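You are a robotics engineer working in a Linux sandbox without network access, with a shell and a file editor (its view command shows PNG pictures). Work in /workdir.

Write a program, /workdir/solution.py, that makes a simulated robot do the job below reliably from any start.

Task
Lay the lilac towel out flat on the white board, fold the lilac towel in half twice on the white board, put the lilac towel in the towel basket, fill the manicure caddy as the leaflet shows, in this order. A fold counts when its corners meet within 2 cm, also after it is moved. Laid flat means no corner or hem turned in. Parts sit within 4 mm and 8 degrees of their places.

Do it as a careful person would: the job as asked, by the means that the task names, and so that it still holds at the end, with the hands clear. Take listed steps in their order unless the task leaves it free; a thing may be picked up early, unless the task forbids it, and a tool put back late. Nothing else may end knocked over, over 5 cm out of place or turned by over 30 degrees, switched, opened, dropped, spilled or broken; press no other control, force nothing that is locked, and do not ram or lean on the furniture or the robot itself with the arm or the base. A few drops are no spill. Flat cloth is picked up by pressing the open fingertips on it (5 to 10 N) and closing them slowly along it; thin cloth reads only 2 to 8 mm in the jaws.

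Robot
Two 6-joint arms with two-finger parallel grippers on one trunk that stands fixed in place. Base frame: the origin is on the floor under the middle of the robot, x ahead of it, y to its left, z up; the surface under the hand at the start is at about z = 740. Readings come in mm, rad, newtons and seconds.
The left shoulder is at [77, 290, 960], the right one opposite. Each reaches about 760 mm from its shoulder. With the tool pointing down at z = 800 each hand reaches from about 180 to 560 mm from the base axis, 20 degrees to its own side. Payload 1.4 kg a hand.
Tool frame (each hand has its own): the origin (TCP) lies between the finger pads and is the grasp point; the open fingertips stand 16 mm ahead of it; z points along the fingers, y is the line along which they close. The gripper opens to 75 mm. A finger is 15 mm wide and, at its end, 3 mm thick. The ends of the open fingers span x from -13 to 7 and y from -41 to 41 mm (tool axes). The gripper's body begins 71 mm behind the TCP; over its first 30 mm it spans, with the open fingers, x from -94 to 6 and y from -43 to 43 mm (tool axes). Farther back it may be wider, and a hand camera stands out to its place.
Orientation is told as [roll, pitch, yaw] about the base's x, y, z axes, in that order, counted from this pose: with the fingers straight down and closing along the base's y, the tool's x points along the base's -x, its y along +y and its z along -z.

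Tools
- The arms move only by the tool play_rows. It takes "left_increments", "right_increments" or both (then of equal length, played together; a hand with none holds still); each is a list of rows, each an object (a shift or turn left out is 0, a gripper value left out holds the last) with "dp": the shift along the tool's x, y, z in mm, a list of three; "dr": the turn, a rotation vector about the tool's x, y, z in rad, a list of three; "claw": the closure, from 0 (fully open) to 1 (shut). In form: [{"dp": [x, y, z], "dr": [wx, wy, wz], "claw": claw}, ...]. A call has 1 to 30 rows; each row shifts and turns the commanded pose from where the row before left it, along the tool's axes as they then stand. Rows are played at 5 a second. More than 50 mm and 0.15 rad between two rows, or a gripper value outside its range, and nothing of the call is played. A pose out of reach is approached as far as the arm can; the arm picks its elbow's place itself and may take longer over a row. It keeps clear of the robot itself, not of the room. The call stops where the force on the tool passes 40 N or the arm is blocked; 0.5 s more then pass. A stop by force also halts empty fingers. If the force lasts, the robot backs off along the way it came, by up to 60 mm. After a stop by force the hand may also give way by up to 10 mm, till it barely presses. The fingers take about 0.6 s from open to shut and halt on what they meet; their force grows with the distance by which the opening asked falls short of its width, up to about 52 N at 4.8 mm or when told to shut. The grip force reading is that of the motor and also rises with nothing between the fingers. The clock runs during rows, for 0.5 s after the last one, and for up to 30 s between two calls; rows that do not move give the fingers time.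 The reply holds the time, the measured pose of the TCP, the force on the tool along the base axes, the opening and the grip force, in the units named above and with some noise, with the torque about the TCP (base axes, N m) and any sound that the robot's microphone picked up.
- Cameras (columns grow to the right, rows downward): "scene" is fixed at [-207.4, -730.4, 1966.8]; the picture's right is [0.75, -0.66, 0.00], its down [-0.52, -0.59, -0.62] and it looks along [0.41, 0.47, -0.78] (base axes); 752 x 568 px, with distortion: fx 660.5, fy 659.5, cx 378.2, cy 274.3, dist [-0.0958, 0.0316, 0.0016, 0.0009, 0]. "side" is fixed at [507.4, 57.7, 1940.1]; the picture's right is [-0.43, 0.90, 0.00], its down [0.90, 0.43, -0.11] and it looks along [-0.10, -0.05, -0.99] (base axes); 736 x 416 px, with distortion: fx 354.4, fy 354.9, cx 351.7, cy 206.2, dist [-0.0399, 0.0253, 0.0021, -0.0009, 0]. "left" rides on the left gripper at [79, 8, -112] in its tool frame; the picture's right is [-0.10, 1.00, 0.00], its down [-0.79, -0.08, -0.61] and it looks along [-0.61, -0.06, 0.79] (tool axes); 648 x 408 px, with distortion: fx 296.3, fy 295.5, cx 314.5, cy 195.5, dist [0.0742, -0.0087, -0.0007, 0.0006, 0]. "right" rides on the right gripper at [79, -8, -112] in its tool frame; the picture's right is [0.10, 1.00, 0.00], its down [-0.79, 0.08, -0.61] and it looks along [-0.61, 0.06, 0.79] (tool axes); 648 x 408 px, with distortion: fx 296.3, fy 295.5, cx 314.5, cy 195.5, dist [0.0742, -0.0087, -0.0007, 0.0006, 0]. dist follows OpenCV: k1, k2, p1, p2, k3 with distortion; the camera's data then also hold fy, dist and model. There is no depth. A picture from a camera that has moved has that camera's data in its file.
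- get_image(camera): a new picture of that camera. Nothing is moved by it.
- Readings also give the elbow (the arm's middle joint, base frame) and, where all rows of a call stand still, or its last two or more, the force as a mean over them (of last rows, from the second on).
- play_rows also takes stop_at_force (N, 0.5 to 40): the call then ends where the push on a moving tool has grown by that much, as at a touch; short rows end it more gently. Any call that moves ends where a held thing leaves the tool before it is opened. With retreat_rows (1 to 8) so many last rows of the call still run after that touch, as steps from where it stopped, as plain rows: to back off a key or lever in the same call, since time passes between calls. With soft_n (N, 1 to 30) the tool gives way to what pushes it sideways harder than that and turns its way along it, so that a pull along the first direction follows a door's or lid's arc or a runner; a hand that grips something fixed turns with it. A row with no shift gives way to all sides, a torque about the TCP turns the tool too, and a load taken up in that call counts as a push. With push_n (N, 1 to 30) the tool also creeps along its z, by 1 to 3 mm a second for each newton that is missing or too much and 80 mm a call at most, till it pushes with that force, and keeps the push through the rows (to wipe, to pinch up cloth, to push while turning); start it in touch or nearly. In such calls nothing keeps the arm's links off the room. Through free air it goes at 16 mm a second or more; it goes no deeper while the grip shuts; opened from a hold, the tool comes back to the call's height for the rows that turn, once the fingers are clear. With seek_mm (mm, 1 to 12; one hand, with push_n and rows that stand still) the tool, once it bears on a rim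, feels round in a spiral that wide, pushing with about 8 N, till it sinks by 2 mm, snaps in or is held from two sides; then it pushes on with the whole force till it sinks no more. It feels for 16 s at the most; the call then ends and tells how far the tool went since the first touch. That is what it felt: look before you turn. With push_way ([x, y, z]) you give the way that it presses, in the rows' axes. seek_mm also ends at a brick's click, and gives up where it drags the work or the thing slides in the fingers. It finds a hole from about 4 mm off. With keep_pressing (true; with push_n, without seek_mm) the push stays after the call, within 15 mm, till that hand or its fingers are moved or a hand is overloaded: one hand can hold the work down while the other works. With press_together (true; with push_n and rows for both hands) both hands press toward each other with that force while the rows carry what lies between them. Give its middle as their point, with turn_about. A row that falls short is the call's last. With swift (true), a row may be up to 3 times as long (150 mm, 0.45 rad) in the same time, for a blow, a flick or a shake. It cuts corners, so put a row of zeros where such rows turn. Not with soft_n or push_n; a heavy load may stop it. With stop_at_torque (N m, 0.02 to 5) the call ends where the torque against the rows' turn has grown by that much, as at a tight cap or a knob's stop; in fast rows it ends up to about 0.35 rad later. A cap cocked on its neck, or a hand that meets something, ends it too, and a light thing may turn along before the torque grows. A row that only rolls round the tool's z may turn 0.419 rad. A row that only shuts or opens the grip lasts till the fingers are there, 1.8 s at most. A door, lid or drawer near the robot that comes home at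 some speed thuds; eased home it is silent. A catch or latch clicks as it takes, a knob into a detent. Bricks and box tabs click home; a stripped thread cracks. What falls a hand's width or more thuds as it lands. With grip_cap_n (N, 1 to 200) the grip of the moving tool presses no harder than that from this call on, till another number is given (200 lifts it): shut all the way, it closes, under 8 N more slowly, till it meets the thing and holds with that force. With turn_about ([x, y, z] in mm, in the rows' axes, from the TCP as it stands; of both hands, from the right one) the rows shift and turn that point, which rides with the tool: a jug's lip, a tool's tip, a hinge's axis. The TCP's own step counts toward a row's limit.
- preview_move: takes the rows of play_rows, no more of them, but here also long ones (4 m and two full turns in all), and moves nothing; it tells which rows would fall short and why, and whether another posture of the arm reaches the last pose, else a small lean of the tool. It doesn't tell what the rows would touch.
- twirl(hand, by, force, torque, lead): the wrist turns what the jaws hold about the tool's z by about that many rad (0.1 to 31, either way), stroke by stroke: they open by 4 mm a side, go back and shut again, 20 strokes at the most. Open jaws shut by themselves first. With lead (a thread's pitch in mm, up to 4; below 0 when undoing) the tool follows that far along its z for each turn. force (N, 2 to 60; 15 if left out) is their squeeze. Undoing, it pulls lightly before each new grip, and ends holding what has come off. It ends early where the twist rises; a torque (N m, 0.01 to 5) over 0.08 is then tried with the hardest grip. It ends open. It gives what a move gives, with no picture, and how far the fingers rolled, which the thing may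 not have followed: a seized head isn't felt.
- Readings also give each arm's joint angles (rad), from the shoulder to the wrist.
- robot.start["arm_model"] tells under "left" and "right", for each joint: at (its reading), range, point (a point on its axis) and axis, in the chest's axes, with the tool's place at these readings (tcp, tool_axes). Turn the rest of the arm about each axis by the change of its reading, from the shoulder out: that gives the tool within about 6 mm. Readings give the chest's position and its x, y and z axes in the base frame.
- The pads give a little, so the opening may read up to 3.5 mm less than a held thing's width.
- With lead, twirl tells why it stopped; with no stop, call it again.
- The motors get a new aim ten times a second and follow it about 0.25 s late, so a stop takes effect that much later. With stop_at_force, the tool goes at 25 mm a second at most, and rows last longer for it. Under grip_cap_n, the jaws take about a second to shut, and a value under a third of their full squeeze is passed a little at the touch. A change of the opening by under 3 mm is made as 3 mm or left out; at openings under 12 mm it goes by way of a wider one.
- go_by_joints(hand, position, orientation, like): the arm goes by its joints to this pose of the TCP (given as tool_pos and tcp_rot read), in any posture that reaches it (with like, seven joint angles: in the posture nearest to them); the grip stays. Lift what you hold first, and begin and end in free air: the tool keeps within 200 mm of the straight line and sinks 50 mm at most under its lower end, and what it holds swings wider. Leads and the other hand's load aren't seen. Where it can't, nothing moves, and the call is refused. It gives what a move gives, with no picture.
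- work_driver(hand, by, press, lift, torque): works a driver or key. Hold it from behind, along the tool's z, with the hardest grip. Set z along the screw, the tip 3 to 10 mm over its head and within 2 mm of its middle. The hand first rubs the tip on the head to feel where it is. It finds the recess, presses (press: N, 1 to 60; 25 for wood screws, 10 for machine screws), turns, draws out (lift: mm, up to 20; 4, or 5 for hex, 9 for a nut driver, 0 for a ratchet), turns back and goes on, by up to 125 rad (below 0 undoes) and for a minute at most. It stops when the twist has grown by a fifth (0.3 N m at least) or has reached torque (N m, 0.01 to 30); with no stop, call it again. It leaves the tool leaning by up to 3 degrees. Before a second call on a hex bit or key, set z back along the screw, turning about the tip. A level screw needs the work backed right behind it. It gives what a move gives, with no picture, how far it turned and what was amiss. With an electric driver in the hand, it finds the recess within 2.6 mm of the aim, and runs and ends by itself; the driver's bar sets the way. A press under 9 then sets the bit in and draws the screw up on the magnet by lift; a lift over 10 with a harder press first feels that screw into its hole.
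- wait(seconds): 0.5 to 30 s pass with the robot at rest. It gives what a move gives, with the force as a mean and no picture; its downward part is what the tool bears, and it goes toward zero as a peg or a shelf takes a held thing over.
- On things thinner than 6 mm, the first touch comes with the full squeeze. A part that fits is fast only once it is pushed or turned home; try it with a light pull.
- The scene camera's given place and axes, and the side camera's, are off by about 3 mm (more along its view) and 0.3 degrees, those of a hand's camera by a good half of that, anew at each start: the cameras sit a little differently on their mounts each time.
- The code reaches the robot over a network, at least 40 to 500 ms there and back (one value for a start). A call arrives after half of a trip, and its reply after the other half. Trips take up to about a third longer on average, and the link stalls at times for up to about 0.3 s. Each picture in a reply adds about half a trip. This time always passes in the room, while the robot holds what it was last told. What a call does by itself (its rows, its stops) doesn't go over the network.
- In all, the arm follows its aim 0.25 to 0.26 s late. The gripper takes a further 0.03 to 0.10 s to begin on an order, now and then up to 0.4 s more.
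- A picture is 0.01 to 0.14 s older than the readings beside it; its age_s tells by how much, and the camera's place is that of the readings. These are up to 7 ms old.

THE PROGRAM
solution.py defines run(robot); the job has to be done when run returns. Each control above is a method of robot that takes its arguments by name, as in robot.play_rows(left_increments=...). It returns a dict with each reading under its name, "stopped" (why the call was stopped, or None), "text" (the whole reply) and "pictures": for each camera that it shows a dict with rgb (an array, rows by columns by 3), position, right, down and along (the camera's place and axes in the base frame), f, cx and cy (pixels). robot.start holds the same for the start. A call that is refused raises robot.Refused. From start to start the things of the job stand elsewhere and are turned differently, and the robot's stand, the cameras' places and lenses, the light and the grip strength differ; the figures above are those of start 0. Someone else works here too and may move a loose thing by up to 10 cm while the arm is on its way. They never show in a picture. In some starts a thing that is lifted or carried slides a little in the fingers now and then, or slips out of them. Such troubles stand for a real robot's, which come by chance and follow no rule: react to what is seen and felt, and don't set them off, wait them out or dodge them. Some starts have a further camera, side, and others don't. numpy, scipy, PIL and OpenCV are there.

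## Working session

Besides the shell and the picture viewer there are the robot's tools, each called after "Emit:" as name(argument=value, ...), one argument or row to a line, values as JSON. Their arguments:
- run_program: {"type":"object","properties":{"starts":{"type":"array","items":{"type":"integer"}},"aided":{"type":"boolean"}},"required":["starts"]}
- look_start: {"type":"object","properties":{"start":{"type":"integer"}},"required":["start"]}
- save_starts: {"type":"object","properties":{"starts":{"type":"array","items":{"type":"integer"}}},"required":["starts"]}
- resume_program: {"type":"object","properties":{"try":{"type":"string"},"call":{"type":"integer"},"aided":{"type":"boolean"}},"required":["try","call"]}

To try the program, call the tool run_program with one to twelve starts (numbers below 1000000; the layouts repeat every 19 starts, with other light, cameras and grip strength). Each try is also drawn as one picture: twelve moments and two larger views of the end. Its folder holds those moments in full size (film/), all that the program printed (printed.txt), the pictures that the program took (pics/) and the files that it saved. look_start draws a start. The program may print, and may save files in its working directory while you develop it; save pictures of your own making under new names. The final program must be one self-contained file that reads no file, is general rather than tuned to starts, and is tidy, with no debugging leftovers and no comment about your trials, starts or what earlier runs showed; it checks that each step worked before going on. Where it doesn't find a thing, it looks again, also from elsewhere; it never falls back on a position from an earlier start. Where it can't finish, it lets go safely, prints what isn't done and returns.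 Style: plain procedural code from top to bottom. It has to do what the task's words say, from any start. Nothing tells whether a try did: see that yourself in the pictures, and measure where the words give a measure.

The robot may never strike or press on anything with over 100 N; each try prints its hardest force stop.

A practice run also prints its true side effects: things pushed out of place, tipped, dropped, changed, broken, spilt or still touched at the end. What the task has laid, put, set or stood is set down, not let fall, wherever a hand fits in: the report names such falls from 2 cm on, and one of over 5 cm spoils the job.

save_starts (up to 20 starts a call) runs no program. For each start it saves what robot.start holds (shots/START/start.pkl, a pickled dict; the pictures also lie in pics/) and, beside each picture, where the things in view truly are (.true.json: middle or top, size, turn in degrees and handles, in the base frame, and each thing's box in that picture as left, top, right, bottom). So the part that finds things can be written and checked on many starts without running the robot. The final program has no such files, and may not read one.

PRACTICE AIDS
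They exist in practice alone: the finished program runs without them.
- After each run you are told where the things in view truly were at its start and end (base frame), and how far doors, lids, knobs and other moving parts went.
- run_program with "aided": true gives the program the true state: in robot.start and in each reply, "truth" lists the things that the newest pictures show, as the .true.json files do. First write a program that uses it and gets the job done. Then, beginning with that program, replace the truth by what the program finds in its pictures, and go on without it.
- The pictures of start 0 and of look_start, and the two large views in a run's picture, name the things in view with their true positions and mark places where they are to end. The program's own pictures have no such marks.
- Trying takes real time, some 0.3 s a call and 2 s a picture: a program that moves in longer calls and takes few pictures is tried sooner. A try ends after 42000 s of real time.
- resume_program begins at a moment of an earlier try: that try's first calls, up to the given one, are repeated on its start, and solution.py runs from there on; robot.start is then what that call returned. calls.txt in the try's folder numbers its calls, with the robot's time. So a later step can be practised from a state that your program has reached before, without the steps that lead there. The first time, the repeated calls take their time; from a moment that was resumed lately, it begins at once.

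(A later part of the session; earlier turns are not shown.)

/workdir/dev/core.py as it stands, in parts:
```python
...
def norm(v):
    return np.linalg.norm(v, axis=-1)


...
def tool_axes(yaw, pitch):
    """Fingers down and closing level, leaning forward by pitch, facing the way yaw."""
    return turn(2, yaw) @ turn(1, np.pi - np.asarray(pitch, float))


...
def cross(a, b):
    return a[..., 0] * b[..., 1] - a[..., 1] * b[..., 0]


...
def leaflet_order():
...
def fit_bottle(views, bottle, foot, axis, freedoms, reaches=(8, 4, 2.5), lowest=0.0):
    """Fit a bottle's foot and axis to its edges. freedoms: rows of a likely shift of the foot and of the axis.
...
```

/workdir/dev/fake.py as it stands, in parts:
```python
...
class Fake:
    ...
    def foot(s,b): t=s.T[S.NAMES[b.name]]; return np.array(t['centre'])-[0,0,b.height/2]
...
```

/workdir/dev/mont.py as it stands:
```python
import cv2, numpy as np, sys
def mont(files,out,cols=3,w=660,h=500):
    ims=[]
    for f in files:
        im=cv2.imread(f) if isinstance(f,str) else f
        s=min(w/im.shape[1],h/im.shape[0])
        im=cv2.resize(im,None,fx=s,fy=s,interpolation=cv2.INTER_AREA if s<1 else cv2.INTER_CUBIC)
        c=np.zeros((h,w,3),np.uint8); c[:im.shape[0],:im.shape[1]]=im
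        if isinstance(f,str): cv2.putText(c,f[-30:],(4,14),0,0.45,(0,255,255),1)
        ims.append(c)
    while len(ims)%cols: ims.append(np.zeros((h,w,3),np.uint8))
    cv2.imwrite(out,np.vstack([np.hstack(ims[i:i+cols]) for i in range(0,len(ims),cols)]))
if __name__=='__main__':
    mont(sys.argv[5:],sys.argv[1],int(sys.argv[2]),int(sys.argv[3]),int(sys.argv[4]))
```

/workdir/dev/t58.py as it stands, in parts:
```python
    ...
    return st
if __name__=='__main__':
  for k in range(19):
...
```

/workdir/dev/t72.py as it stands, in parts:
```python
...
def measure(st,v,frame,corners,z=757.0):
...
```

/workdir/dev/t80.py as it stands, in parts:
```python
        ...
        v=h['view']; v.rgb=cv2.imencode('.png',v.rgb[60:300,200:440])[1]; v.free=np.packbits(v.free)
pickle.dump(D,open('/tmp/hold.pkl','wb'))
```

```bash
cd /workdir/dev; cat > t81.py <<'E'
from load import *
import core
D=pickle.load(open('/tmp/hold.pkl','rb'))
def unpack(h):
    v=SimpleNamespace(**vars(h['view'])); im=np.zeros((408,648,3),np.uint8); im[60:300,200:440]=cv2.imdecode(v.rgb,1); v.rgb=im
    v.free=np.unpackbits(v.free)[:408*648].reshape(408,648); v.soft=cv2.GaussianBlur(im.astype(np.float32),(0,0),0.7)+3.0; return v
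def evaluate(measure,show=True):
    R=[]
    for s in D:
        b=[b for b in leaflet_order() if b.name==s['name']][0]; st=SimpleNamespace(bottles=[b])
        plan=SimpleNamespace(hold=s['hold'],foot=s['foot'].copy(),axis=s['axis'].copy(),taken=(s['foot'].copy(),s['axis'].copy()))
        c0=s['foot']+b.height/2*s['axis']
        for h in s['shots']:
            if abs(h['w']-2*(b.cap if s['hold']>b.neck else b.radius))>4.5: continue
            v=unpack(h); F=[]; fb=core.fit_bottle
            def spy(*a,**k): r=fb(*a,**k); F.append(r[2]); return r
            core.fit_bottle=spy; measure(st,b,plan,v); core.fit_bottle=fb
            c=plan.foot+b.height/2*plan.axis; ahead=np.cross([0,1,0],s['axis']); M=np.array([ahead,[0,1,0],s['axis']])
            eye=(v.place-v.tool)@v.tool_axes-s['foot']; off=np.arctan2(eye@ahead,eye@s['axis'])
            tilt=np.degrees(np.arccos(np.clip((v.tool_axes@plan.axis)[2],-1,1))); tilt0=np.degrees(np.arccos(np.clip((v.tool_axes@s['axis'])[2],-1,1)))
            R.append(dict(s=s,h=h,true=M@(h['centre']-c0),est=M@(c-c0),off=off,fit=F[0],best=max(F),dt=tilt-h['tilt'],dt0=tilt0-h['tilt'],foot=plan.foot.copy(),axis=plan.axis.copy(),b=b))
    return R
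def report(R,n=14):
    e=np.array([r['est']-r['true'] for r in R]); t=np.array([r['true'] for r in R]); dt=np.array([r['dt'] for r in R]); dt0=np.array([r['dt0'] for r in R])
    print(len(R),'err med',np.median(e,0),'p90',np.percentile(np.abs(e),90,0),'p99',np.percentile(np.abs(e),99,0),'| none p90',np.percentile(np.abs(t),90,0),'p99',np.percentile(np.abs(t),99,0),'tilt p90 %.1f p99 %.1f none %.1f %.1f'%(*np.percentile(np.abs(dt),(90,99)),*np.percentile(np.abs(dt0),(90,99))))
    for r in sorted(R,key=lambda r:-norm((r['est']-r['true'])*[1,1,.7])-0.4*abs(r['dt']))[:n]: print(r['s']['d'],r['h']['i'],r['s']['name'],'off %.2f fit %.2f %.2f'%(r['off'],r['fit'],r['best']),'true',r['true'],'est',r['est'],'dt %.0f/%.0f'%(r['dt'],r['dt0']))
if __name__=='__main__':
    R=evaluate(core.measure_hold); report(R)
    off=np.array([r['off'] for r in R]); fit=np.array([r['fit'] for r in R])
    for lo,hi in ((-1,-.4),(-.4,-.25),(-.25,-.1),(-.1,.1),(.1,.25),(.25,.4),(.4,1)):
        m=(off>=lo)&(off<hi); print(lo,hi,m.sum(),np.round(np.percentile(fit[m],(10,50,90)),2).tolist() if m.any() else '')
    print('moved'); 
    for r in sorted(R,key=lambda r:-norm(r['true']))[:12]: print(r['s']['d'],r['h']['i'],r['s']['name'],'off %.2f fit %.2f %.2f'%(r['off'],r['fit'],r['best']),'true',r['true'],'est',r['est'],'dt %.0f/%.0f'%(r['dt'],r['dt0']))
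E
time python3 t81.py
```

```text
557 err med [ 0.9  0.6 -0.2] p90 [5.2 3.4 3.6] p99 [9.1 5.5 8.1] | none p90 [2.9 3.7 2.6] p99 [ 4.3  6.6 20.4] tilt p90 3.4 p99 15.4 none 0.8 4.4
012_start32 83 base coat off -0.36 fit 0.45 0.70 true [1.6 1.2 1.1] est [ 15.9  -4.9 -34.4] dt 7/0
012_start32 79 base coat off -0.36 fit 0.50 0.80 true [ 1.9  0.5 -0.3] est [ 10.8  -5.4 -23.6] dt 23/0
012_start20 76 base coat off -0.71 fit 0.57 0.69 true [-0.7  0.9  1.9] est [ 9.5  0.3 -3.4] dt 19/0
012_start22 79 base coat off -0.68 fit 0.59 0.75 true [ 0.3 -1.   0.5] est [ 8.4 -2.4 -8.4] dt 16/-0
012_start34 27 remover off -0.94 fit 0.49 0.80 true [ 2.5 -4.8  2.5] est [10.9  0.1  0.3] dt 15/0
012_start26 99 remover off -0.72 fit 0.71 0.71 true [-2.1 -1.   1.3] est [10.4 -0.3 -2.8] dt 7/0
012_start32 136 top coat off -0.62 fit 0.54 0.66 true [ 3.3 -7.3  0.5] est [10.9 -3.1 -3.9] dt 16/1
012_start26 218 base coat off -0.57 fit 0.56 0.70 true [-2.6  1.4  0.5] est [ 5.1 -1.4 -4.8] dt 15/-0
012_start23 109 plum lacquer off -0.49 fit 0.48 0.74 true [ 1.4  1.6 -0.4] est [ 9.2 -0.9 -7.1] dt 13/1
012_start26 111 remover off -0.72 fit 0.67 0.80 true [-2.  -1.   1.4] est [ 8.7 -0.1 -1.3] dt 9/0
012_start32 118 plum lacquer off -0.58 fit 0.54 0.68 true [-1.2 -6.4  0.7] est [ 6.3 -2.1 -6.2] dt 11/1
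016_start104 293 plum lacquer off -0.43 fit 0.55 0.80 true [1.3 3.6 1. ] est [  6.9   1.5 -11. ] dt 9/-0
012_start26 93 remover off -0.72 fit 0.62 0.76 true [-1.6 -1.1  1. ] est [ 8.6 -0.3 -1.4] dt 8/0
012_start26 224 base coat off -0.57 fit 0.57 0.71 true [-3.1  1.1  0.5] est [ 2.2 -1.  -0.1] dt 18/-0
-1 -0.4 528 [0.63, 0.85, 0.97]
-0.4 -0.25 15 [0.5, 0.81, 1.0]
-0.25 -0.1 0 
-0.1 0.1 0 
0.1 0.25 0 
0.25 0.4 0 
0.4 1 0 
moved
024_start135 217 base coat off -0.68 fit 0.77 0.77 true [  3.8  -3.6 -21.1] est [ -0.4  -0.6 -19. ] dt -0/-0
024_start135 224 base coat off -0.68 fit 0.87 0.87 true [  4.2  -3.4 -21. ] est [ -0.2  -0.6 -18.6] dt 0/-1
024_start135 229 base coat off -0.68 fit 0.85 0.85 true [  4.2  -2.4 -20.8] est [  0.5  -0.6 -18.2] dt 1/2
024_start135 236 base coat off -0.68 fit 0.81 0.81 true [  5.1  -1.9 -20.6] est [  0.3  -0.7 -17.7] dt 0/2
024_start135 210 base coat off -0.68 fit 0.74 0.74 true [  1.9  -2.9 -20.9] est [ -1.1  -0.5 -19.3] dt -1/2
024_start135 238 base coat off -0.68 fit 0.85 0.85 true [  4.3  -2.8 -20.5] est [  0.2  -0.6 -17.8] dt 2/-2
024_start135 231 base coat off -0.68 fit 0.87 0.87 true [  4.1  -3.7 -20.3] est [  0.1  -0.6 -17.9] dt 2/-1
024_start135 222 base coat off -0.68 fit 0.85 0.85 true [  4.1  -2.7 -20.2] est [ -0.1  -0.7 -18.7] dt -1/0
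024_start135 243 base coat off -0.68 fit 0.83 0.83 true [  3.5  -2.1 -20.3] est [  1.3  -0.7 -18.2] dt 1/2
024_start135 215 base coat off -0.68 fit 0.74 0.74 true [  3.3  -2.8 -20.2] est [ -0.2  -0.7 -19.3] dt -1/0
024_start135 208 base coat off -0.68 fit 0.37 0.74 true [  2.1  -2.3 -20.2] est [ -2.   -0.5 -18.5] dt 3/-1
012_start34 33 remover off -0.94 fit 0.85 0.85 true [ 2.5 -5.8  5. ] est [ 4.  -0.2 -2.8] dt -3/-5
real	0m19.890s
user	0m19.361s
sys	0m0.534s
```

```bash
cd /workdir/dev; cat > t82.py <<'E'
from t81 import *
R=evaluate(lambda st,b,p,v: core.fit_bottle([v],b,v.tool+v.tool_axes@p.foot,v.tool_axes@p.axis,np.zeros((1,6)),(2.5,)))
for s in D:
    r=[r for r in R if r['s'] is s]
    if r and (max(abs(x['true'][2]) for x in r)>4.5 or max(abs(x['dt0']) for x in r)>2.6 or len(r)>3): print(s['d'],s['name'],' | '.join('%d %s t%.0f f%.2f'%(x['h']['i'],np.round(x['true']).astype(int).tolist(),x['dt0'],x['fit']) for x in r[:6]).replace(', ',','))
f=np.array([r['fit'] for r in R]); print(np.percentile(f,(5,25,50,75)).round(2).tolist())
E
python3 t82.py | cut -c1-210
```

```text
012_start19 cuticle oil 38 [-4,-1,-4] t-0 f0.21 | 40 [-3,-2,-5] t0 f0.24 | 44 [-3,0,-3] t-0 f0.41
012_start22 red lacquer 91 [-2,1,5] t0 f0.70 | 93 [0,-1,1] t-0 f0.73 | 97 [-1,0,2] t-0 f0.46
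012_start26 remover 21 [-2,-1,0] t-0 f0.56 | 23 [-3,0,1] t0 f0.56 | 27 [-2,-2,2] t1 f0.53 | 29 [-2,0,1] t1 f0.53 | 33 [-2,-3,2] t1 f0.53 | 35 [-3,0,2] t0 f0.56
012_start26 remover 81 [-1,-2,0] t-0 f0.44 | 83 [-3,-1,1] t-0 f0.44 | 87 [-2,-2,1] t0 f0.34 | 89 [-2,-2,0] t0 f0.46 | 93 [-2,-1,1] t0 f0.37 | 95 [-2,-2,1] t0 f0.44
012_start26 base coat 212 [-2,1,1] t-1 f0.47 | 214 [-3,1,2] t0 f0.53 | 218 [-3,1,1] t-0 f0.32 | 220 [-3,1,1] t0 f0.50 | 224 [-3,1,0] t-0 f0.32 | 226 [-3,2,2] t-1 f0.50
012_start32 base coat 71 [3,1,1] t0 f0.27 | 73 [3,0,1] t-0 f0.32 | 77 [2,0,1] t-0 f0.18 | 79 [2,1,0] t0 f0.14 | 83 [2,1,1] t0 f0.27
012_start34 remover 21 [0,-3,0] t0 f0.62 | 23 [1,-3,-1] t-0 f0.62 | 27 [2,-5,2] t0 f0.55 | 29 [1,-2,2] t4 f0.40 | 33 [2,-6,5] t-5 f0.45 | 35 [1,-3,0] t-4 f0.40
012_start34 remover 81 [1,-2,-1] t0 f0.44 | 83 [1,-3,-7] t-1 f0.46 | 87 [2,-3,-3] t-1 f0.37 | 89 [0,-3,-7] t-1 f0.32 | 93 [2,-2,-4] t1 f0.39 | 95 [1,-3,-7] t-0 f0.29
016_start97 base coat 256 [1,-1,-4] t0 f0.22 | 258 [1,-1,-5] t-1 f0.28
017_start131 top coat 157 [-2,1,-2] t0 f0.71 | 159 [1,3,-5] t-1 f0.37
024_start135 base coat 208 [2,-2,-20] t-1 f0.24 | 210 [2,-3,-21] t2 f0.32 | 215 [3,-3,-20] t0 f0.22 | 217 [4,-4,-21] t-0 f0.38 | 222 [4,-3,-20] t0 f0.27 | 224 [4,-3,-21] t-1 f0.32
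024_start139 remover 232 [0,-2,-5] t-1 f0.23 | 234 [-1,-2,-3] t-1 f0.26
[0.16, 0.27, 0.37, 0.5]
```

```bash
cd /workdir; ls; ls src dev runs | head -150; wc -l src/*
```

```text
__pycache__
dev
pics
runs
shots
solution.py
src
start0
v
dev:
__pycache__
blind.py
build.py
cam.py
core.py
drag.py
e1.py
e10.py
e11.py
e12.py
e13.py
e14.py
e2.py
e3.py
e4.py
e5.py
e6.py
e7.py
e8.py
e9.py
exp.py
fake.py
kin.py
load.py
mk.sh
mont.py
queue.txt
res.sh
rig.py
show.sh
sol_026.py
states.py
summ.py
t1.py
t10.py
t11.py
t12.py
t13.py
t14.py
t15.py
t16.py
t17.py
t18.py
t19.py
t2.py
t20.py
t21.py
t22.py
t23.py
t24.py
t25.py
t26.py
t27.py
t28.py
t29.py
t3.py
t30.py
t31.py
t32.py
t33.py
t34.py
t35.py
t36.py
t37.py
t38.py
t39.py
t4.py
t40.py
t41.py
t42.py
t43.py
t44.py
t45.py
t46.py
t47.py
t48.py
t49.py
t5.py
t50.py
t51.py
t52.py
t53.py
t54.py
t55.py
t56.py
t57.py
t58.py
t59.py
t6.py
t60.py
t61.py
t62.py
t63.py
t64.py
t65.py
t66.py
t67.py
t68.py
t69.py
t7.py
t70.py
t71.py
t72.py
t73.py
t74.py
t75.py
t76.py
t77.py
t78.py
t79.py
t8.py
t80.py
t81.py
t82.py
t9.py
trial.py

runs:
002_start0
003_start0
004_start0
004_start2
004_start5
005_start0
005_start1
005_start10
005_start11
005_start2
005_start3
005_start4
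005_start5
005_start6
005_start7
005_start8
005_start9
006_start0
006_start12
006_start13
006_start14
006_start15
006_start16
006_start17
006_start18
006_start3
006_start6
006_start8
006_start9
007_start14
008_start14
    34 src/10_head.py
   110 src/20_kin.py
   303 src/30_cam.py
   323 src/40_move.py
   182 src/50_outline.py
   138 src/60_pinch.py
   277 src/62_flatten.py
   209 src/64_fold.py
   224 src/70_caddy.py
   302 src/80_fill.py
    46 src/90_run.py
  2148 total
```

```bash
cd /workdir; cat src/10_head.py src/20_kin.py src/30_cam.py
```

```text
"""Flatten, fold and put away the lilac towel, then fill the manicure caddy.

Lengths are in mm, angles in rad, places in the base frame. The hand cameras do the seeing. The white
board and the caddy have known shapes, so every picture of them also corrects the arms' readings.
"""
from types import SimpleNamespace

import cv2
import numpy as np
from scipy import ndimage
from scipy.spatial.transform import Rotation

HANDS = ("left", "right")
SIDE = {"left": 1.0, "right": -1.0}
OTHER = {"left": "right", "right": "left"}
UP = np.array([0.0, 0.0, 1.0])

TABLE_Z = 740.0
BOARD_Z = 745.0
BOARD_SIZE = np.array([360.0, 440.0])
BASKET_SIZE = np.array([280.0, 240.0])
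BASKET_RIM = 784.0
SHELF_TOP = 876.0
SHELF_SIZE = np.array([304.0, 900.0])


class GiveUp(Exception):
    """A step cannot be finished."""


class OutOfReach(GiveUp):
    """The arm has no pose for what is asked."""


# ---------------------------------------------------------------- geometry and the arms' kinematics

UPPER_ARM, FOREARM, FOREARM_BEND, WRIST_LINK = 264.0, 252.2, 0.2397, 74.0
TOOL_OFFSET = np.array([44.0, 0.0, 166.3])
JOINT_LOW = np.array([-2.5, -1.0, 0.50, -1.45, -1.45, -1.98])
JOINT_HIGH = np.array([2.5, 2.0, 2.90, 1.48, 1.45, 1.98])
JOINT_STIFFNESS = np.array([80.0, 80.0, 80.0, 10.0, 10.0, 10.0])
JOINT_DRAG = np.radians([0.2, 0.85, 0.5, 0.6, 0.4, 0.3])
FINGERTIP = np.array([4.0, 0.0, 16.0])


def unit(v):
    v = np.asarray(v, float)
    return v / (np.linalg.norm(v, axis=-1, keepdims=True) + 1e-12)


def norm(v):
    return np.linalg.norm(v, axis=-1)


def wrap(angle):
    return (angle + np.pi) % (2 * np.pi) - np.pi


def heading(angle):
    return np.stack([np.cos(angle), np.sin(angle)], -1)


def bearing(v):
    return np.arctan2(v[..., 1], v[..., 0])


def at_height(xy, z):
    xy = np.asarray(xy, float)[..., :2]
    return np.concatenate([xy, np.broadcast_to(np.asarray(z, float), xy.shape[:-1])[..., None]], -1)


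def turn(axis, angle):
    """Rotation matrices about the x, y or z axis (0, 1, 2)."""
    angle = np.asarray(angle, float)
    i, j = (axis + 1) % 3, (axis + 2) % 3
    m = np.zeros(angle.shape + (3, 3))
    m[..., axis, axis] = 1
    m[..., i, i] = m[..., j, j] = np.cos(angle)
    m[..., j, i] = np.sin(angle)
    m[..., i, j] = -m[..., j, i]
    return m


def rot_of(vector):
    return cv2.Rodrigues(np.asarray(vector, float))[0]


def vec_of(matrix):
    return Rotation.from_matrix(matrix).as_rotvec()


def tool_axes(yaw, pitch):
    """Fingers down and closing level, leaning forward by pitch, facing the way yaw."""
    return turn(2, yaw) @ turn(1, np.pi - np.asarray(pitch, float))


def arm_base(hand):
    return np.array([60.0, 300.0 * SIDE[hand], 960.0])


def azimuth(hand, place):
    return bearing(np.asarray(place)[..., :2] - arm_base(hand)[:2])


def chain(hand, q):
    """The tool's place and axes, and a point on and the direction of each joint's axis."""
    plane = turn(2, q[0])
    tilt = np.cumsum(q[1:4])
    shoulder = arm_base(hand) + 20.0 * plane[:, 0]
    elbow = shoulder + UPPER_ARM * plane @ turn(1, tilt[0])[:, 2]
    wrist = elbow + FOREARM * plane @ turn(1, tilt[1] - FOREARM_BEND)[:, 2]
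    link = plane @ turn(1, tilt[2])
    cross = wrist + WRIST_LINK * link[:, 2]
    axes = link @ turn(0, q[4]) @ turn(2, q[5])
    points = np.array([arm_base(hand), shoulder, elbow, wrist, cross, cross])
    ways = np.array([UP, plane[:, 1], plane[:, 1], plane[:, 1], link[:, 0], axes[:, 2]])
    return cross + axes @ TOOL_OFFSET, axes, points, ways


def joints_for(hand, place, axes):
    """Joint angles for tool poses; a pose that is too far gives a straight elbow."""
    cross = place - axes @ TOOL_OFFSET - arm_base(hand)
    swing = bearing(cross)
    m = turn(2, -swing) @ axes
    tilt = np.arctan2(m[..., 0, 2], m[..., 2, 2]) % (2 * np.pi)
    out = norm(cross[..., :2]) - 20.0 - WRIST_LINK * np.sin(tilt)
    high = cross[..., 2] - WRIST_LINK * np.cos(tilt)
    bend = np.arccos(np.clip((out ** 2 + high ** 2 - UPPER_ARM ** 2 - FOREARM ** 2) / (2 * UPPER_ARM * FOREARM), -1, 1))
    shoulder = np.arctan2(out, high) - np.arctan2(FOREARM * np.sin(bend), UPPER_ARM + FOREARM * np.cos(bend))
    elbow = bend + FOREARM_BEND
    return np.stack([swing, shoulder, elbow, tilt - shoulder - elbow, -np.arcsin(np.clip(m[..., 1, 2], -1, 1)),
                     np.arctan2(m[..., 1, 0], m[..., 1, 1])], -1)


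def joint_room(q):
    """How far the joints are from their ends; below zero is out of reach."""
    return np.minimum(q - JOINT_LOW, JOINT_HIGH - q).min(-1)


def read_pose(reply, hand):
    axes = Rotation.from_euler("xyz", reply[hand + "_tcp_rot"]).as_matrix() @ tool_axes(0.0, 0.0)
    return np.array(reply[hand + "_tool_pos"], float), axes


# ---------------------------------------------------------------- cameras and self-calibration
#
# One Kalman filter holds, for each arm, joint offsets (6), sag of shoulder and elbow (2), a shift of
# its foot (3), the camera's seat (6) and the play that the joints have at present (6), and then
# x, y and yaw of the board and of the caddy.

ARM_SIGMA = np.r_[np.radians([0.7, 1.5, 1.5, 2.5, 1.5, 1.2, 0.5, 0.5]), 7.0, 3.0, 3.0,
                  [1.2] * 3, [0.003] * 3, np.radians([0.15, 0.15, 0.2, 0.3, 0.3, 0.3])]
SLOT = {"left": slice(0, 23), "right": slice(23, 46), "board": slice(46, 49), "caddy": slice(49, 52)}
FINGER_PARTS = (np.array([[8, -1, 17], [-8, -1, 17], [8, 3, 17], [8, 8, -15], [-32, -1, -12], [8, -1, -15]], float),
                np.array([[8, 8, -15], [-32, -1, -12], [8, -1, -15], [7, 27, -52], [7, 28, -70], [-50, -1, -36],
                          [-50, -1, -70], [-50, 28, -70]], float))
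PALM = np.array([[x, y, z] for x in (-20, 8) for y in (-45, 45) for z in (-59, -100)], float)


def true_joints(st, hand, q, belief=None):
    x = (st.belief if belief is None else belief)[SLOT[hand]]
    forearm = np.sin(q[1] + q[2] - FOREARM_BEND)
    sag = np.array([0, x[6] * (np.sin(q[1]) + forearm - 1.5), x[7] * (forearm - 0.9), 0, 0, 0])
    return q + x[:6] + sag + x[17:] * np.exp(-norm(q - st.seen_at[hand]) / 0.8)


def true_pose(st, hand, q, belief=None):
    place, axes = chain(hand, true_joints(st, hand, q, belief))[:2]
    return place + (st.belief if belief is None else belief)[SLOT[hand]][8:11], axes


def joints_to_read(st, hand, place, axes):
    """The joint readings at which the tool truly has this pose."""
    q = joints_for(hand, place - st.belief[SLOT[hand]][8:11], axes)
    middle = q.reshape(-1, 6).mean(0)
    return q - (true_joints(st, hand, middle) - middle)


def seat_camera(st, view, belief=None):
    """The view with its camera where the calibration puts it."""
    x = (st.belief if belief is None else belief)[SLOT[view.name]]
    place, axes = true_pose(st, view.name, view.q, belief)
    own = st.camera[view.name]
    return SimpleNamespace(**{**vars(view), "place": place + axes @ (own.place + x[11:14]), "tool": place,
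                              "tool_axes": axes, "axes": axes @ rot_of(x[14:17]) @ own.axes})


def raw_view(name, picture):
    u, _, vt = np.linalg.svd(np.array([picture["right"], picture["down"], picture["along"]], float).T)
    lens = np.array([[picture["f"], 0, picture["cx"]], [0, picture.get("fy", picture["f"]), picture["cy"]], [0, 0, 1.0]])
    return SimpleNamespace(name=name, rgb=np.asarray(picture["rgb"]), place=np.array(picture["position"], float),
                           axes=u @ vt, lens=lens, dist=np.array(picture.get("dist", np.zeros(5)), float))


def finger_mask(st, hand, width):
    """The part of a hand's picture that its own gripper leaves free."""
    own = st.camera[hand]
    free = np.ones(own.rgb.shape[:2], np.uint8)
    for part in [PALM] + [(part + [0, width / 2, 0]) * [1, side, 1] for part in FINGER_PARTS for side in (-1, 1)]:
        cv2.fillConvexPoly(free, cv2.convexHull(np.int32(project(own, part))), 0)
    return cv2.erode(free, np.ones((7, 7), np.uint8))


def hide_arm(st, view, hand):
    """Leave out of a view what this arm covers."""
    place, axes = pose_now(st, hand)
    joints = chain(hand, joints_now(st, hand))[2]
    centres, radii = balls(place, axes, st.reply[hand + "_grip_width"])
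    centres = np.concatenate([centres] + [np.linspace(joints[i], joints[i + 1], 9) for i in (1, 2, 3)])
    radii = np.r_[radii + 10, np.full(27, 60.0)]
    depths = (centres - view.place) @ view.axes[:, 2]
    for pixel, depth, radius in zip(project(view, centres), depths, radii):
        if depth > radius:
            cv2.circle(view.free, (int(pixel[0]), int(pixel[1])), int(1.15 * view.lens[0, 0] * radius / depth), 0, -1)


def past_shelf(eye, points):
    """Whether the lines of sight from eye down through these points miss the robot's own shelf."""
    way = points - eye
    level = eye + way * ((SHELF_TOP - eye[..., 2]) / np.minimum(way[..., 2], -1e-6))[..., None]
    return (eye[..., 2] < SHELF_TOP) | (np.abs(level[..., :2]) > SHELF_SIZE / 2 + 3).any(-1)


def make_view(st, name, picture):
    view = raw_view(name, picture)
    view.soft = cv2.GaussianBlur(view.rgb.astype(np.float32), (0, 0), 0.7) + 3.0
    view.free = np.ones(view.rgb.shape[:2], np.uint8)
    if name in HANDS:
        axes = view.axes @ st.camera[name].axes.T
        view.q = joints_for(name, view.place - axes @ st.camera[name].place, axes)
        view.free = finger_mask(st, name, st.reply[name + "_grip_width"])
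        view = seat_camera(st, view)
    pixels = np.stack(np.meshgrid(*[np.arange(0, size + 7, 8) for size in view.free.shape[::-1]]), -1)
    clear = past_shelf(view.place, view.place + rays(view, pixels)).astype(np.uint8)
    view.free &= cv2.erode(np.kron(clear, np.ones((8, 8), np.uint8)), np.ones((9, 9), np.uint8))[:len(view.free), :view.free.shape[1]]
    for hand in HANDS:
        if hand != name:
            hide_arm(st, view, hand)
    return view


def look(st, name):
    return make_view(st, name, st.robot.get_image(camera=name)["pictures"][name])


def project(view, points):
    local = (np.asarray(points, float) - view.place) @ view.axes
    depth = np.maximum(local[..., 2], 1.0)
    x, y = local[..., 0] / depth, local[..., 1] / depth
    k1, k2, p1, p2, k3 = view.dist
    r2 = np.minimum(x * x + y * y, 2.2)
    gain = 1 + r2 * (k1 + r2 * (k2 + r2 * k3))
    u = view.lens[0, 0] * (x * gain + 2 * p1 * x * y + p2 * (r2 + 2 * x * x)) + view.lens[0, 2]
    v = view.lens[1, 1] * (y * gain + p1 * (r2 + 2 * y * y) + 2 * p2 * x * y) + view.lens[1, 2]
    return np.clip(np.stack([u, v], -1), -5000, 5000)


def rays(view, pixels):
    pixels = np.asarray(pixels, float)
    flat = cv2.undistortPointsIter(pixels.reshape(-1, 1, 2), view.lens, view.dist, None, None, (3, 20, 1e-7))
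    return (at_height(flat.reshape(-1, 2), 1.0) @ view.axes.T).reshape(pixels.shape[:-1] + (3,))


def on_level(view, pixels, z):
    way = rays(view, pixels)
    return view.place + way * ((z - view.place[2]) / way[..., 2])[..., None]


def sample(image, pixels):
    """The image's values at these pixels; zero outside the picture."""
    flat = pixels.reshape(-1, 2).astype(np.float32)
    rows = -(-len(flat) // 1024)
    grid = np.resize(flat, (rows, 1024, 2))
    values = cv2.remap(image.astype(np.float32), grid[..., 0], grid[..., 1], cv2.INTER_LINEAR)
    return values.reshape((-1,) + image.shape[2:])[:len(flat)].reshape(pixels.shape[:-1] + image.shape[2:])


def in_sight(view, pixels):
    return sample(view.free, pixels) > 0.99


def level_grid(low, high, step, z):
    """Points on a level; the first index runs along x, the second along y."""
    x, y = np.meshgrid(np.arange(low[0], high[0], step), np.arange(low[1], high[1], step), indexing="ij")
    return np.stack([x, y, np.full_like(x, z)], -1)


def placed(pose, points):
    """Points of a thing that stands at pose (x, y, yaw), in the base frame."""
    return np.asarray(points, float) @ turn(2, pose[2]).T + [pose[0], pose[1], 0.0]


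def local_to(pose, points):
    return (np.asarray(points, float)[..., :2] - pose[:2]) @ turn(2, pose[2])[:2, :2]


def pose_of(st, thing):
    return st.belief[SLOT[thing]].copy()


def set_pose(st, thing, pose, spread):
    """Take a thing's pose as newly found, to within spread."""
    slot = SLOT[thing]
    st.belief[slot] = pose
    st.doubt[slot, :] = st.doubt[:, slot] = 0
    st.doubt[slot, slot] = np.diag(np.array([spread, spread, spread / 200]) ** 2)


def loosen(st, thing, spread):
    st.doubt[SLOT[thing], SLOT[thing]] += np.diag(np.array([spread, spread, spread / 200]) ** 2)


def register(st, view, thing, find_edges, reaches, least):
    """Fit the calibration and the thing's pose to its edges in a hand's picture.

    find_edges(view, pose, reach) gives points of the thing, the pixels where its edges were found within
    reach of them, and the edges' normals. Returns the view as corrected, or None if they do not fit.
    """
    hand = view.name
    play = np.arange(SLOT[hand].stop - 6, SLOT[hand].stop)
    kept = np.ones(len(st.belief))
    kept[play] = 0.8 * np.exp(-norm(view.q - st.seen_at[hand]) / 0.8)
    prior, doubt = st.belief * kept, st.doubt * np.outer(kept, kept)
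    doubt[play, play] += ARM_SIGMA[17:] ** 2 * (1 - kept[play] ** 2)
    seen_before, st.seen_at[hand] = st.seen_at[hand], view.q
    used = np.r_[SLOT[hand], SLOT[thing]]
    steps = np.r_[ARM_SIGMA, 1.0, 1.0, 0.005] * 0.01
    belief, trust = prior.copy(), np.linalg.inv(doubt)

    def pixels(guess, points):
        return project(seat_camera(st, view, guess), placed(guess[SLOT[thing]], points))

    for reach in reaches:
        points, found, normals = find_edges(seat_camera(st, view, belief), belief[SLOT[thing]], reach)
        if len(points) < least:
            st.seen_at[hand] = seen_before
            return None
        now = pixels(belief, points)
        slope = np.zeros((len(points), len(belief)))
        for index, step in zip(used, steps):
            slope[:, index] = ((pixels(belief + step * (np.arange(len(belief)) == index), points) - now) * normals).sum(1) / step
        miss = ((found - now) * normals).sum(1)
        change = np.zeros(len(belief))
        for scale in (reach, reach / 2, reach / 4, reach / 6):
            left = miss - slope @ change
            weight = 1 / (1 + (left / max(scale, 0.6)) ** 2) ** 2 * min(1.0, 25 / len(points)) / 0.5 ** 2
            gained = trust + slope.T @ (slope * weight[:, None])
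            change = np.linalg.solve(gained, slope.T @ (weight * miss) + trust @ (prior - belief))
        belief += change
    fits = np.abs(miss - slope @ change) < 1.2
    if fits.sum() < least or fits.mean() < 0.6 or (belief - prior) @ trust @ (belief - prior) > 45:
        st.seen_at[hand] = seen_before
        return None
    st.belief, st.doubt = belief, np.linalg.inv(gained)
    return seat_camera(st, view)


def edge_profiles(view, points, along, outward, reach):
    """Lines of pixels across a modelled edge, running outward: middles, normals, offsets and pixels."""
    middle = project(view, points)
    way = unit(project(view, points + along) - middle)
    normals = np.stack([-way[:, 1], way[:, 0]], -1)
    normals *= np.sign(((project(view, points + outward) - middle) * normals).sum(1))[:, None]
    offsets = np.arange(-reach - 3, reach + 3.1, 0.5)
    return middle, normals, offsets, middle[:, None] + offsets[None, :, None] * normals[:, None]


def step_offset(profiles, offsets, best, span):
    """Where each profile makes its step, within the window of span samples that starts at best."""
    window = np.take_along_axis(profiles, best[:, None] + np.arange(span + 1), 1)
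    share = np.clip((window - window[:, :1]) / (window[:, -1:] - window[:, :1] + 1e-9), 0, 1)
    return offsets[best + span] - 0.5 * (share.sum(1) - 0.5)


# ---------------------------------------------------------------- the white board

def warmth(colours):
    """Low on the board and the towel, high on wood."""
    return np.log((colours[..., 0] + 1e-3) / (colours[..., 2] + 1e-3))


def lilac(colours):
    """About zero on white, grey and wood, high on the towel."""
    return np.log((colours[..., 0] + 1) * (colours[..., 2] + 1) / (colours[..., 1] + 1) ** 2)


def rectangle(size):
    return np.array([[1, 1], [-1, 1], [-1, -1], [1, -1]]) * np.asarray(size) / 2


def board_edges(view, pose, reach):
    corners = at_height(rectangle(BOARD_SIZE), BOARD_Z)
    points = np.concatenate([np.linspace(a, b, 70)[1:-1] for a, b in zip(corners, np.roll(corners, -1, 0))])
    along = np.repeat(unit(np.roll(corners, -1, 0) - corners), 68, 0) @ turn(2, pose[2]).T
    middle, normals, offsets, lines = edge_profiles(view, placed(pose, points), along, np.cross(along, UP), reach)
    colours, free = sample(view.soft, lines), in_sight(view, lines)
    warm, blue, span = warmth(colours), colours[..., 2], 12
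    rise = warm[:, span:] - warm[:, :-span]
    rise *= free[:, span:] & free[:, :-span] & (blue[:, :-span] > np.maximum(85, 1.15 * blue[:, span:]))
    rise *= (warm[:, :-span] < 0.5) & (colours[:, :-span, 1] > 0.97 * blue[:, :-span]) & (colours[:, span:, 0] > 60)
    best, good = rise.argmax(1), rise.max(1) > 0.25
    offset = step_offset(blue, offsets, best, span)
    return points[good], (middle + offset[:, None] * normals)[good], normals[good]


def best_rectangle(score, grid, size, bands, yaws):
    """The pose of a rectangle that best fits a map. bands: (from, to, weight), by distance outside its outline."""
    step = grid[1, 0, 0] - grid[0, 0, 0]
    half = int((norm(size) / 2 + 30) / step)
    offsets = level_grid([-half * step] * 2, [(half + 0.5) * step] * 2, step, 0.0)
    best = (-np.inf, None)
    for yaw in yaws:
        outside = (np.abs(local_to(np.array([0, 0, yaw]), offsets)) - np.asarray(size) / 2).max(-1)
        kernel = np.zeros(outside.shape, np.float32)
        for low, high, weight in bands:
            band = (outside >= low) & (outside < high)
            kernel[band] = weight / band.sum()
        fit = cv2.filter2D(score.astype(np.float32), -1, kernel, borderType=cv2.BORDER_CONSTANT)
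        cell = np.unravel_index(fit.argmax(), fit.shape)
        best = max(best, (fit[cell], np.r_[grid[cell][:2], yaw]), key=lambda item: item[0])
    return best


def find_board(st, views):
    """Search these views for the board; True if it is there."""
    grid = level_grid((100, -520), (900, 520), 5.0, BOARD_Z)
    votes, count = np.zeros(grid.shape[:2]), np.zeros(grid.shape[:2])
    for view in views:
        pixels = project(view, grid)
        colours, free = sample(view.soft, pixels), in_sight(view, pixels)
        warm, light = warmth(colours), colours[..., 0] > 0.45 * np.percentile(view.soft[..., 0], 97)
        vote = free * light * np.clip((0.47 - warm) / 0.08, -1, 1) * np.where(lilac(colours) > 0.16, 0.02, 1)
        votes, count = votes + vote, count + np.abs(vote)
    fit, pose = best_rectangle(votes / np.maximum(count, 1), grid, BOARD_SIZE, ((-35, -5, 1), (5, 30, -1)), np.radians(np.arange(-42, 43, 3)))
    if fit > 0.7:
        set_pose(st, "board", pose, 10.0)
    return fit > 0.7


def look_at_board(st, hand):
    """A picture by this hand, its camera's pose corrected by the board's edges where they show."""
    view = look(st, hand)
    fitted = register(st, view, "board", board_edges, (28, 12, 5, 3), 40)
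    st.board_seen = fitted is not None
    return fitted or view
```

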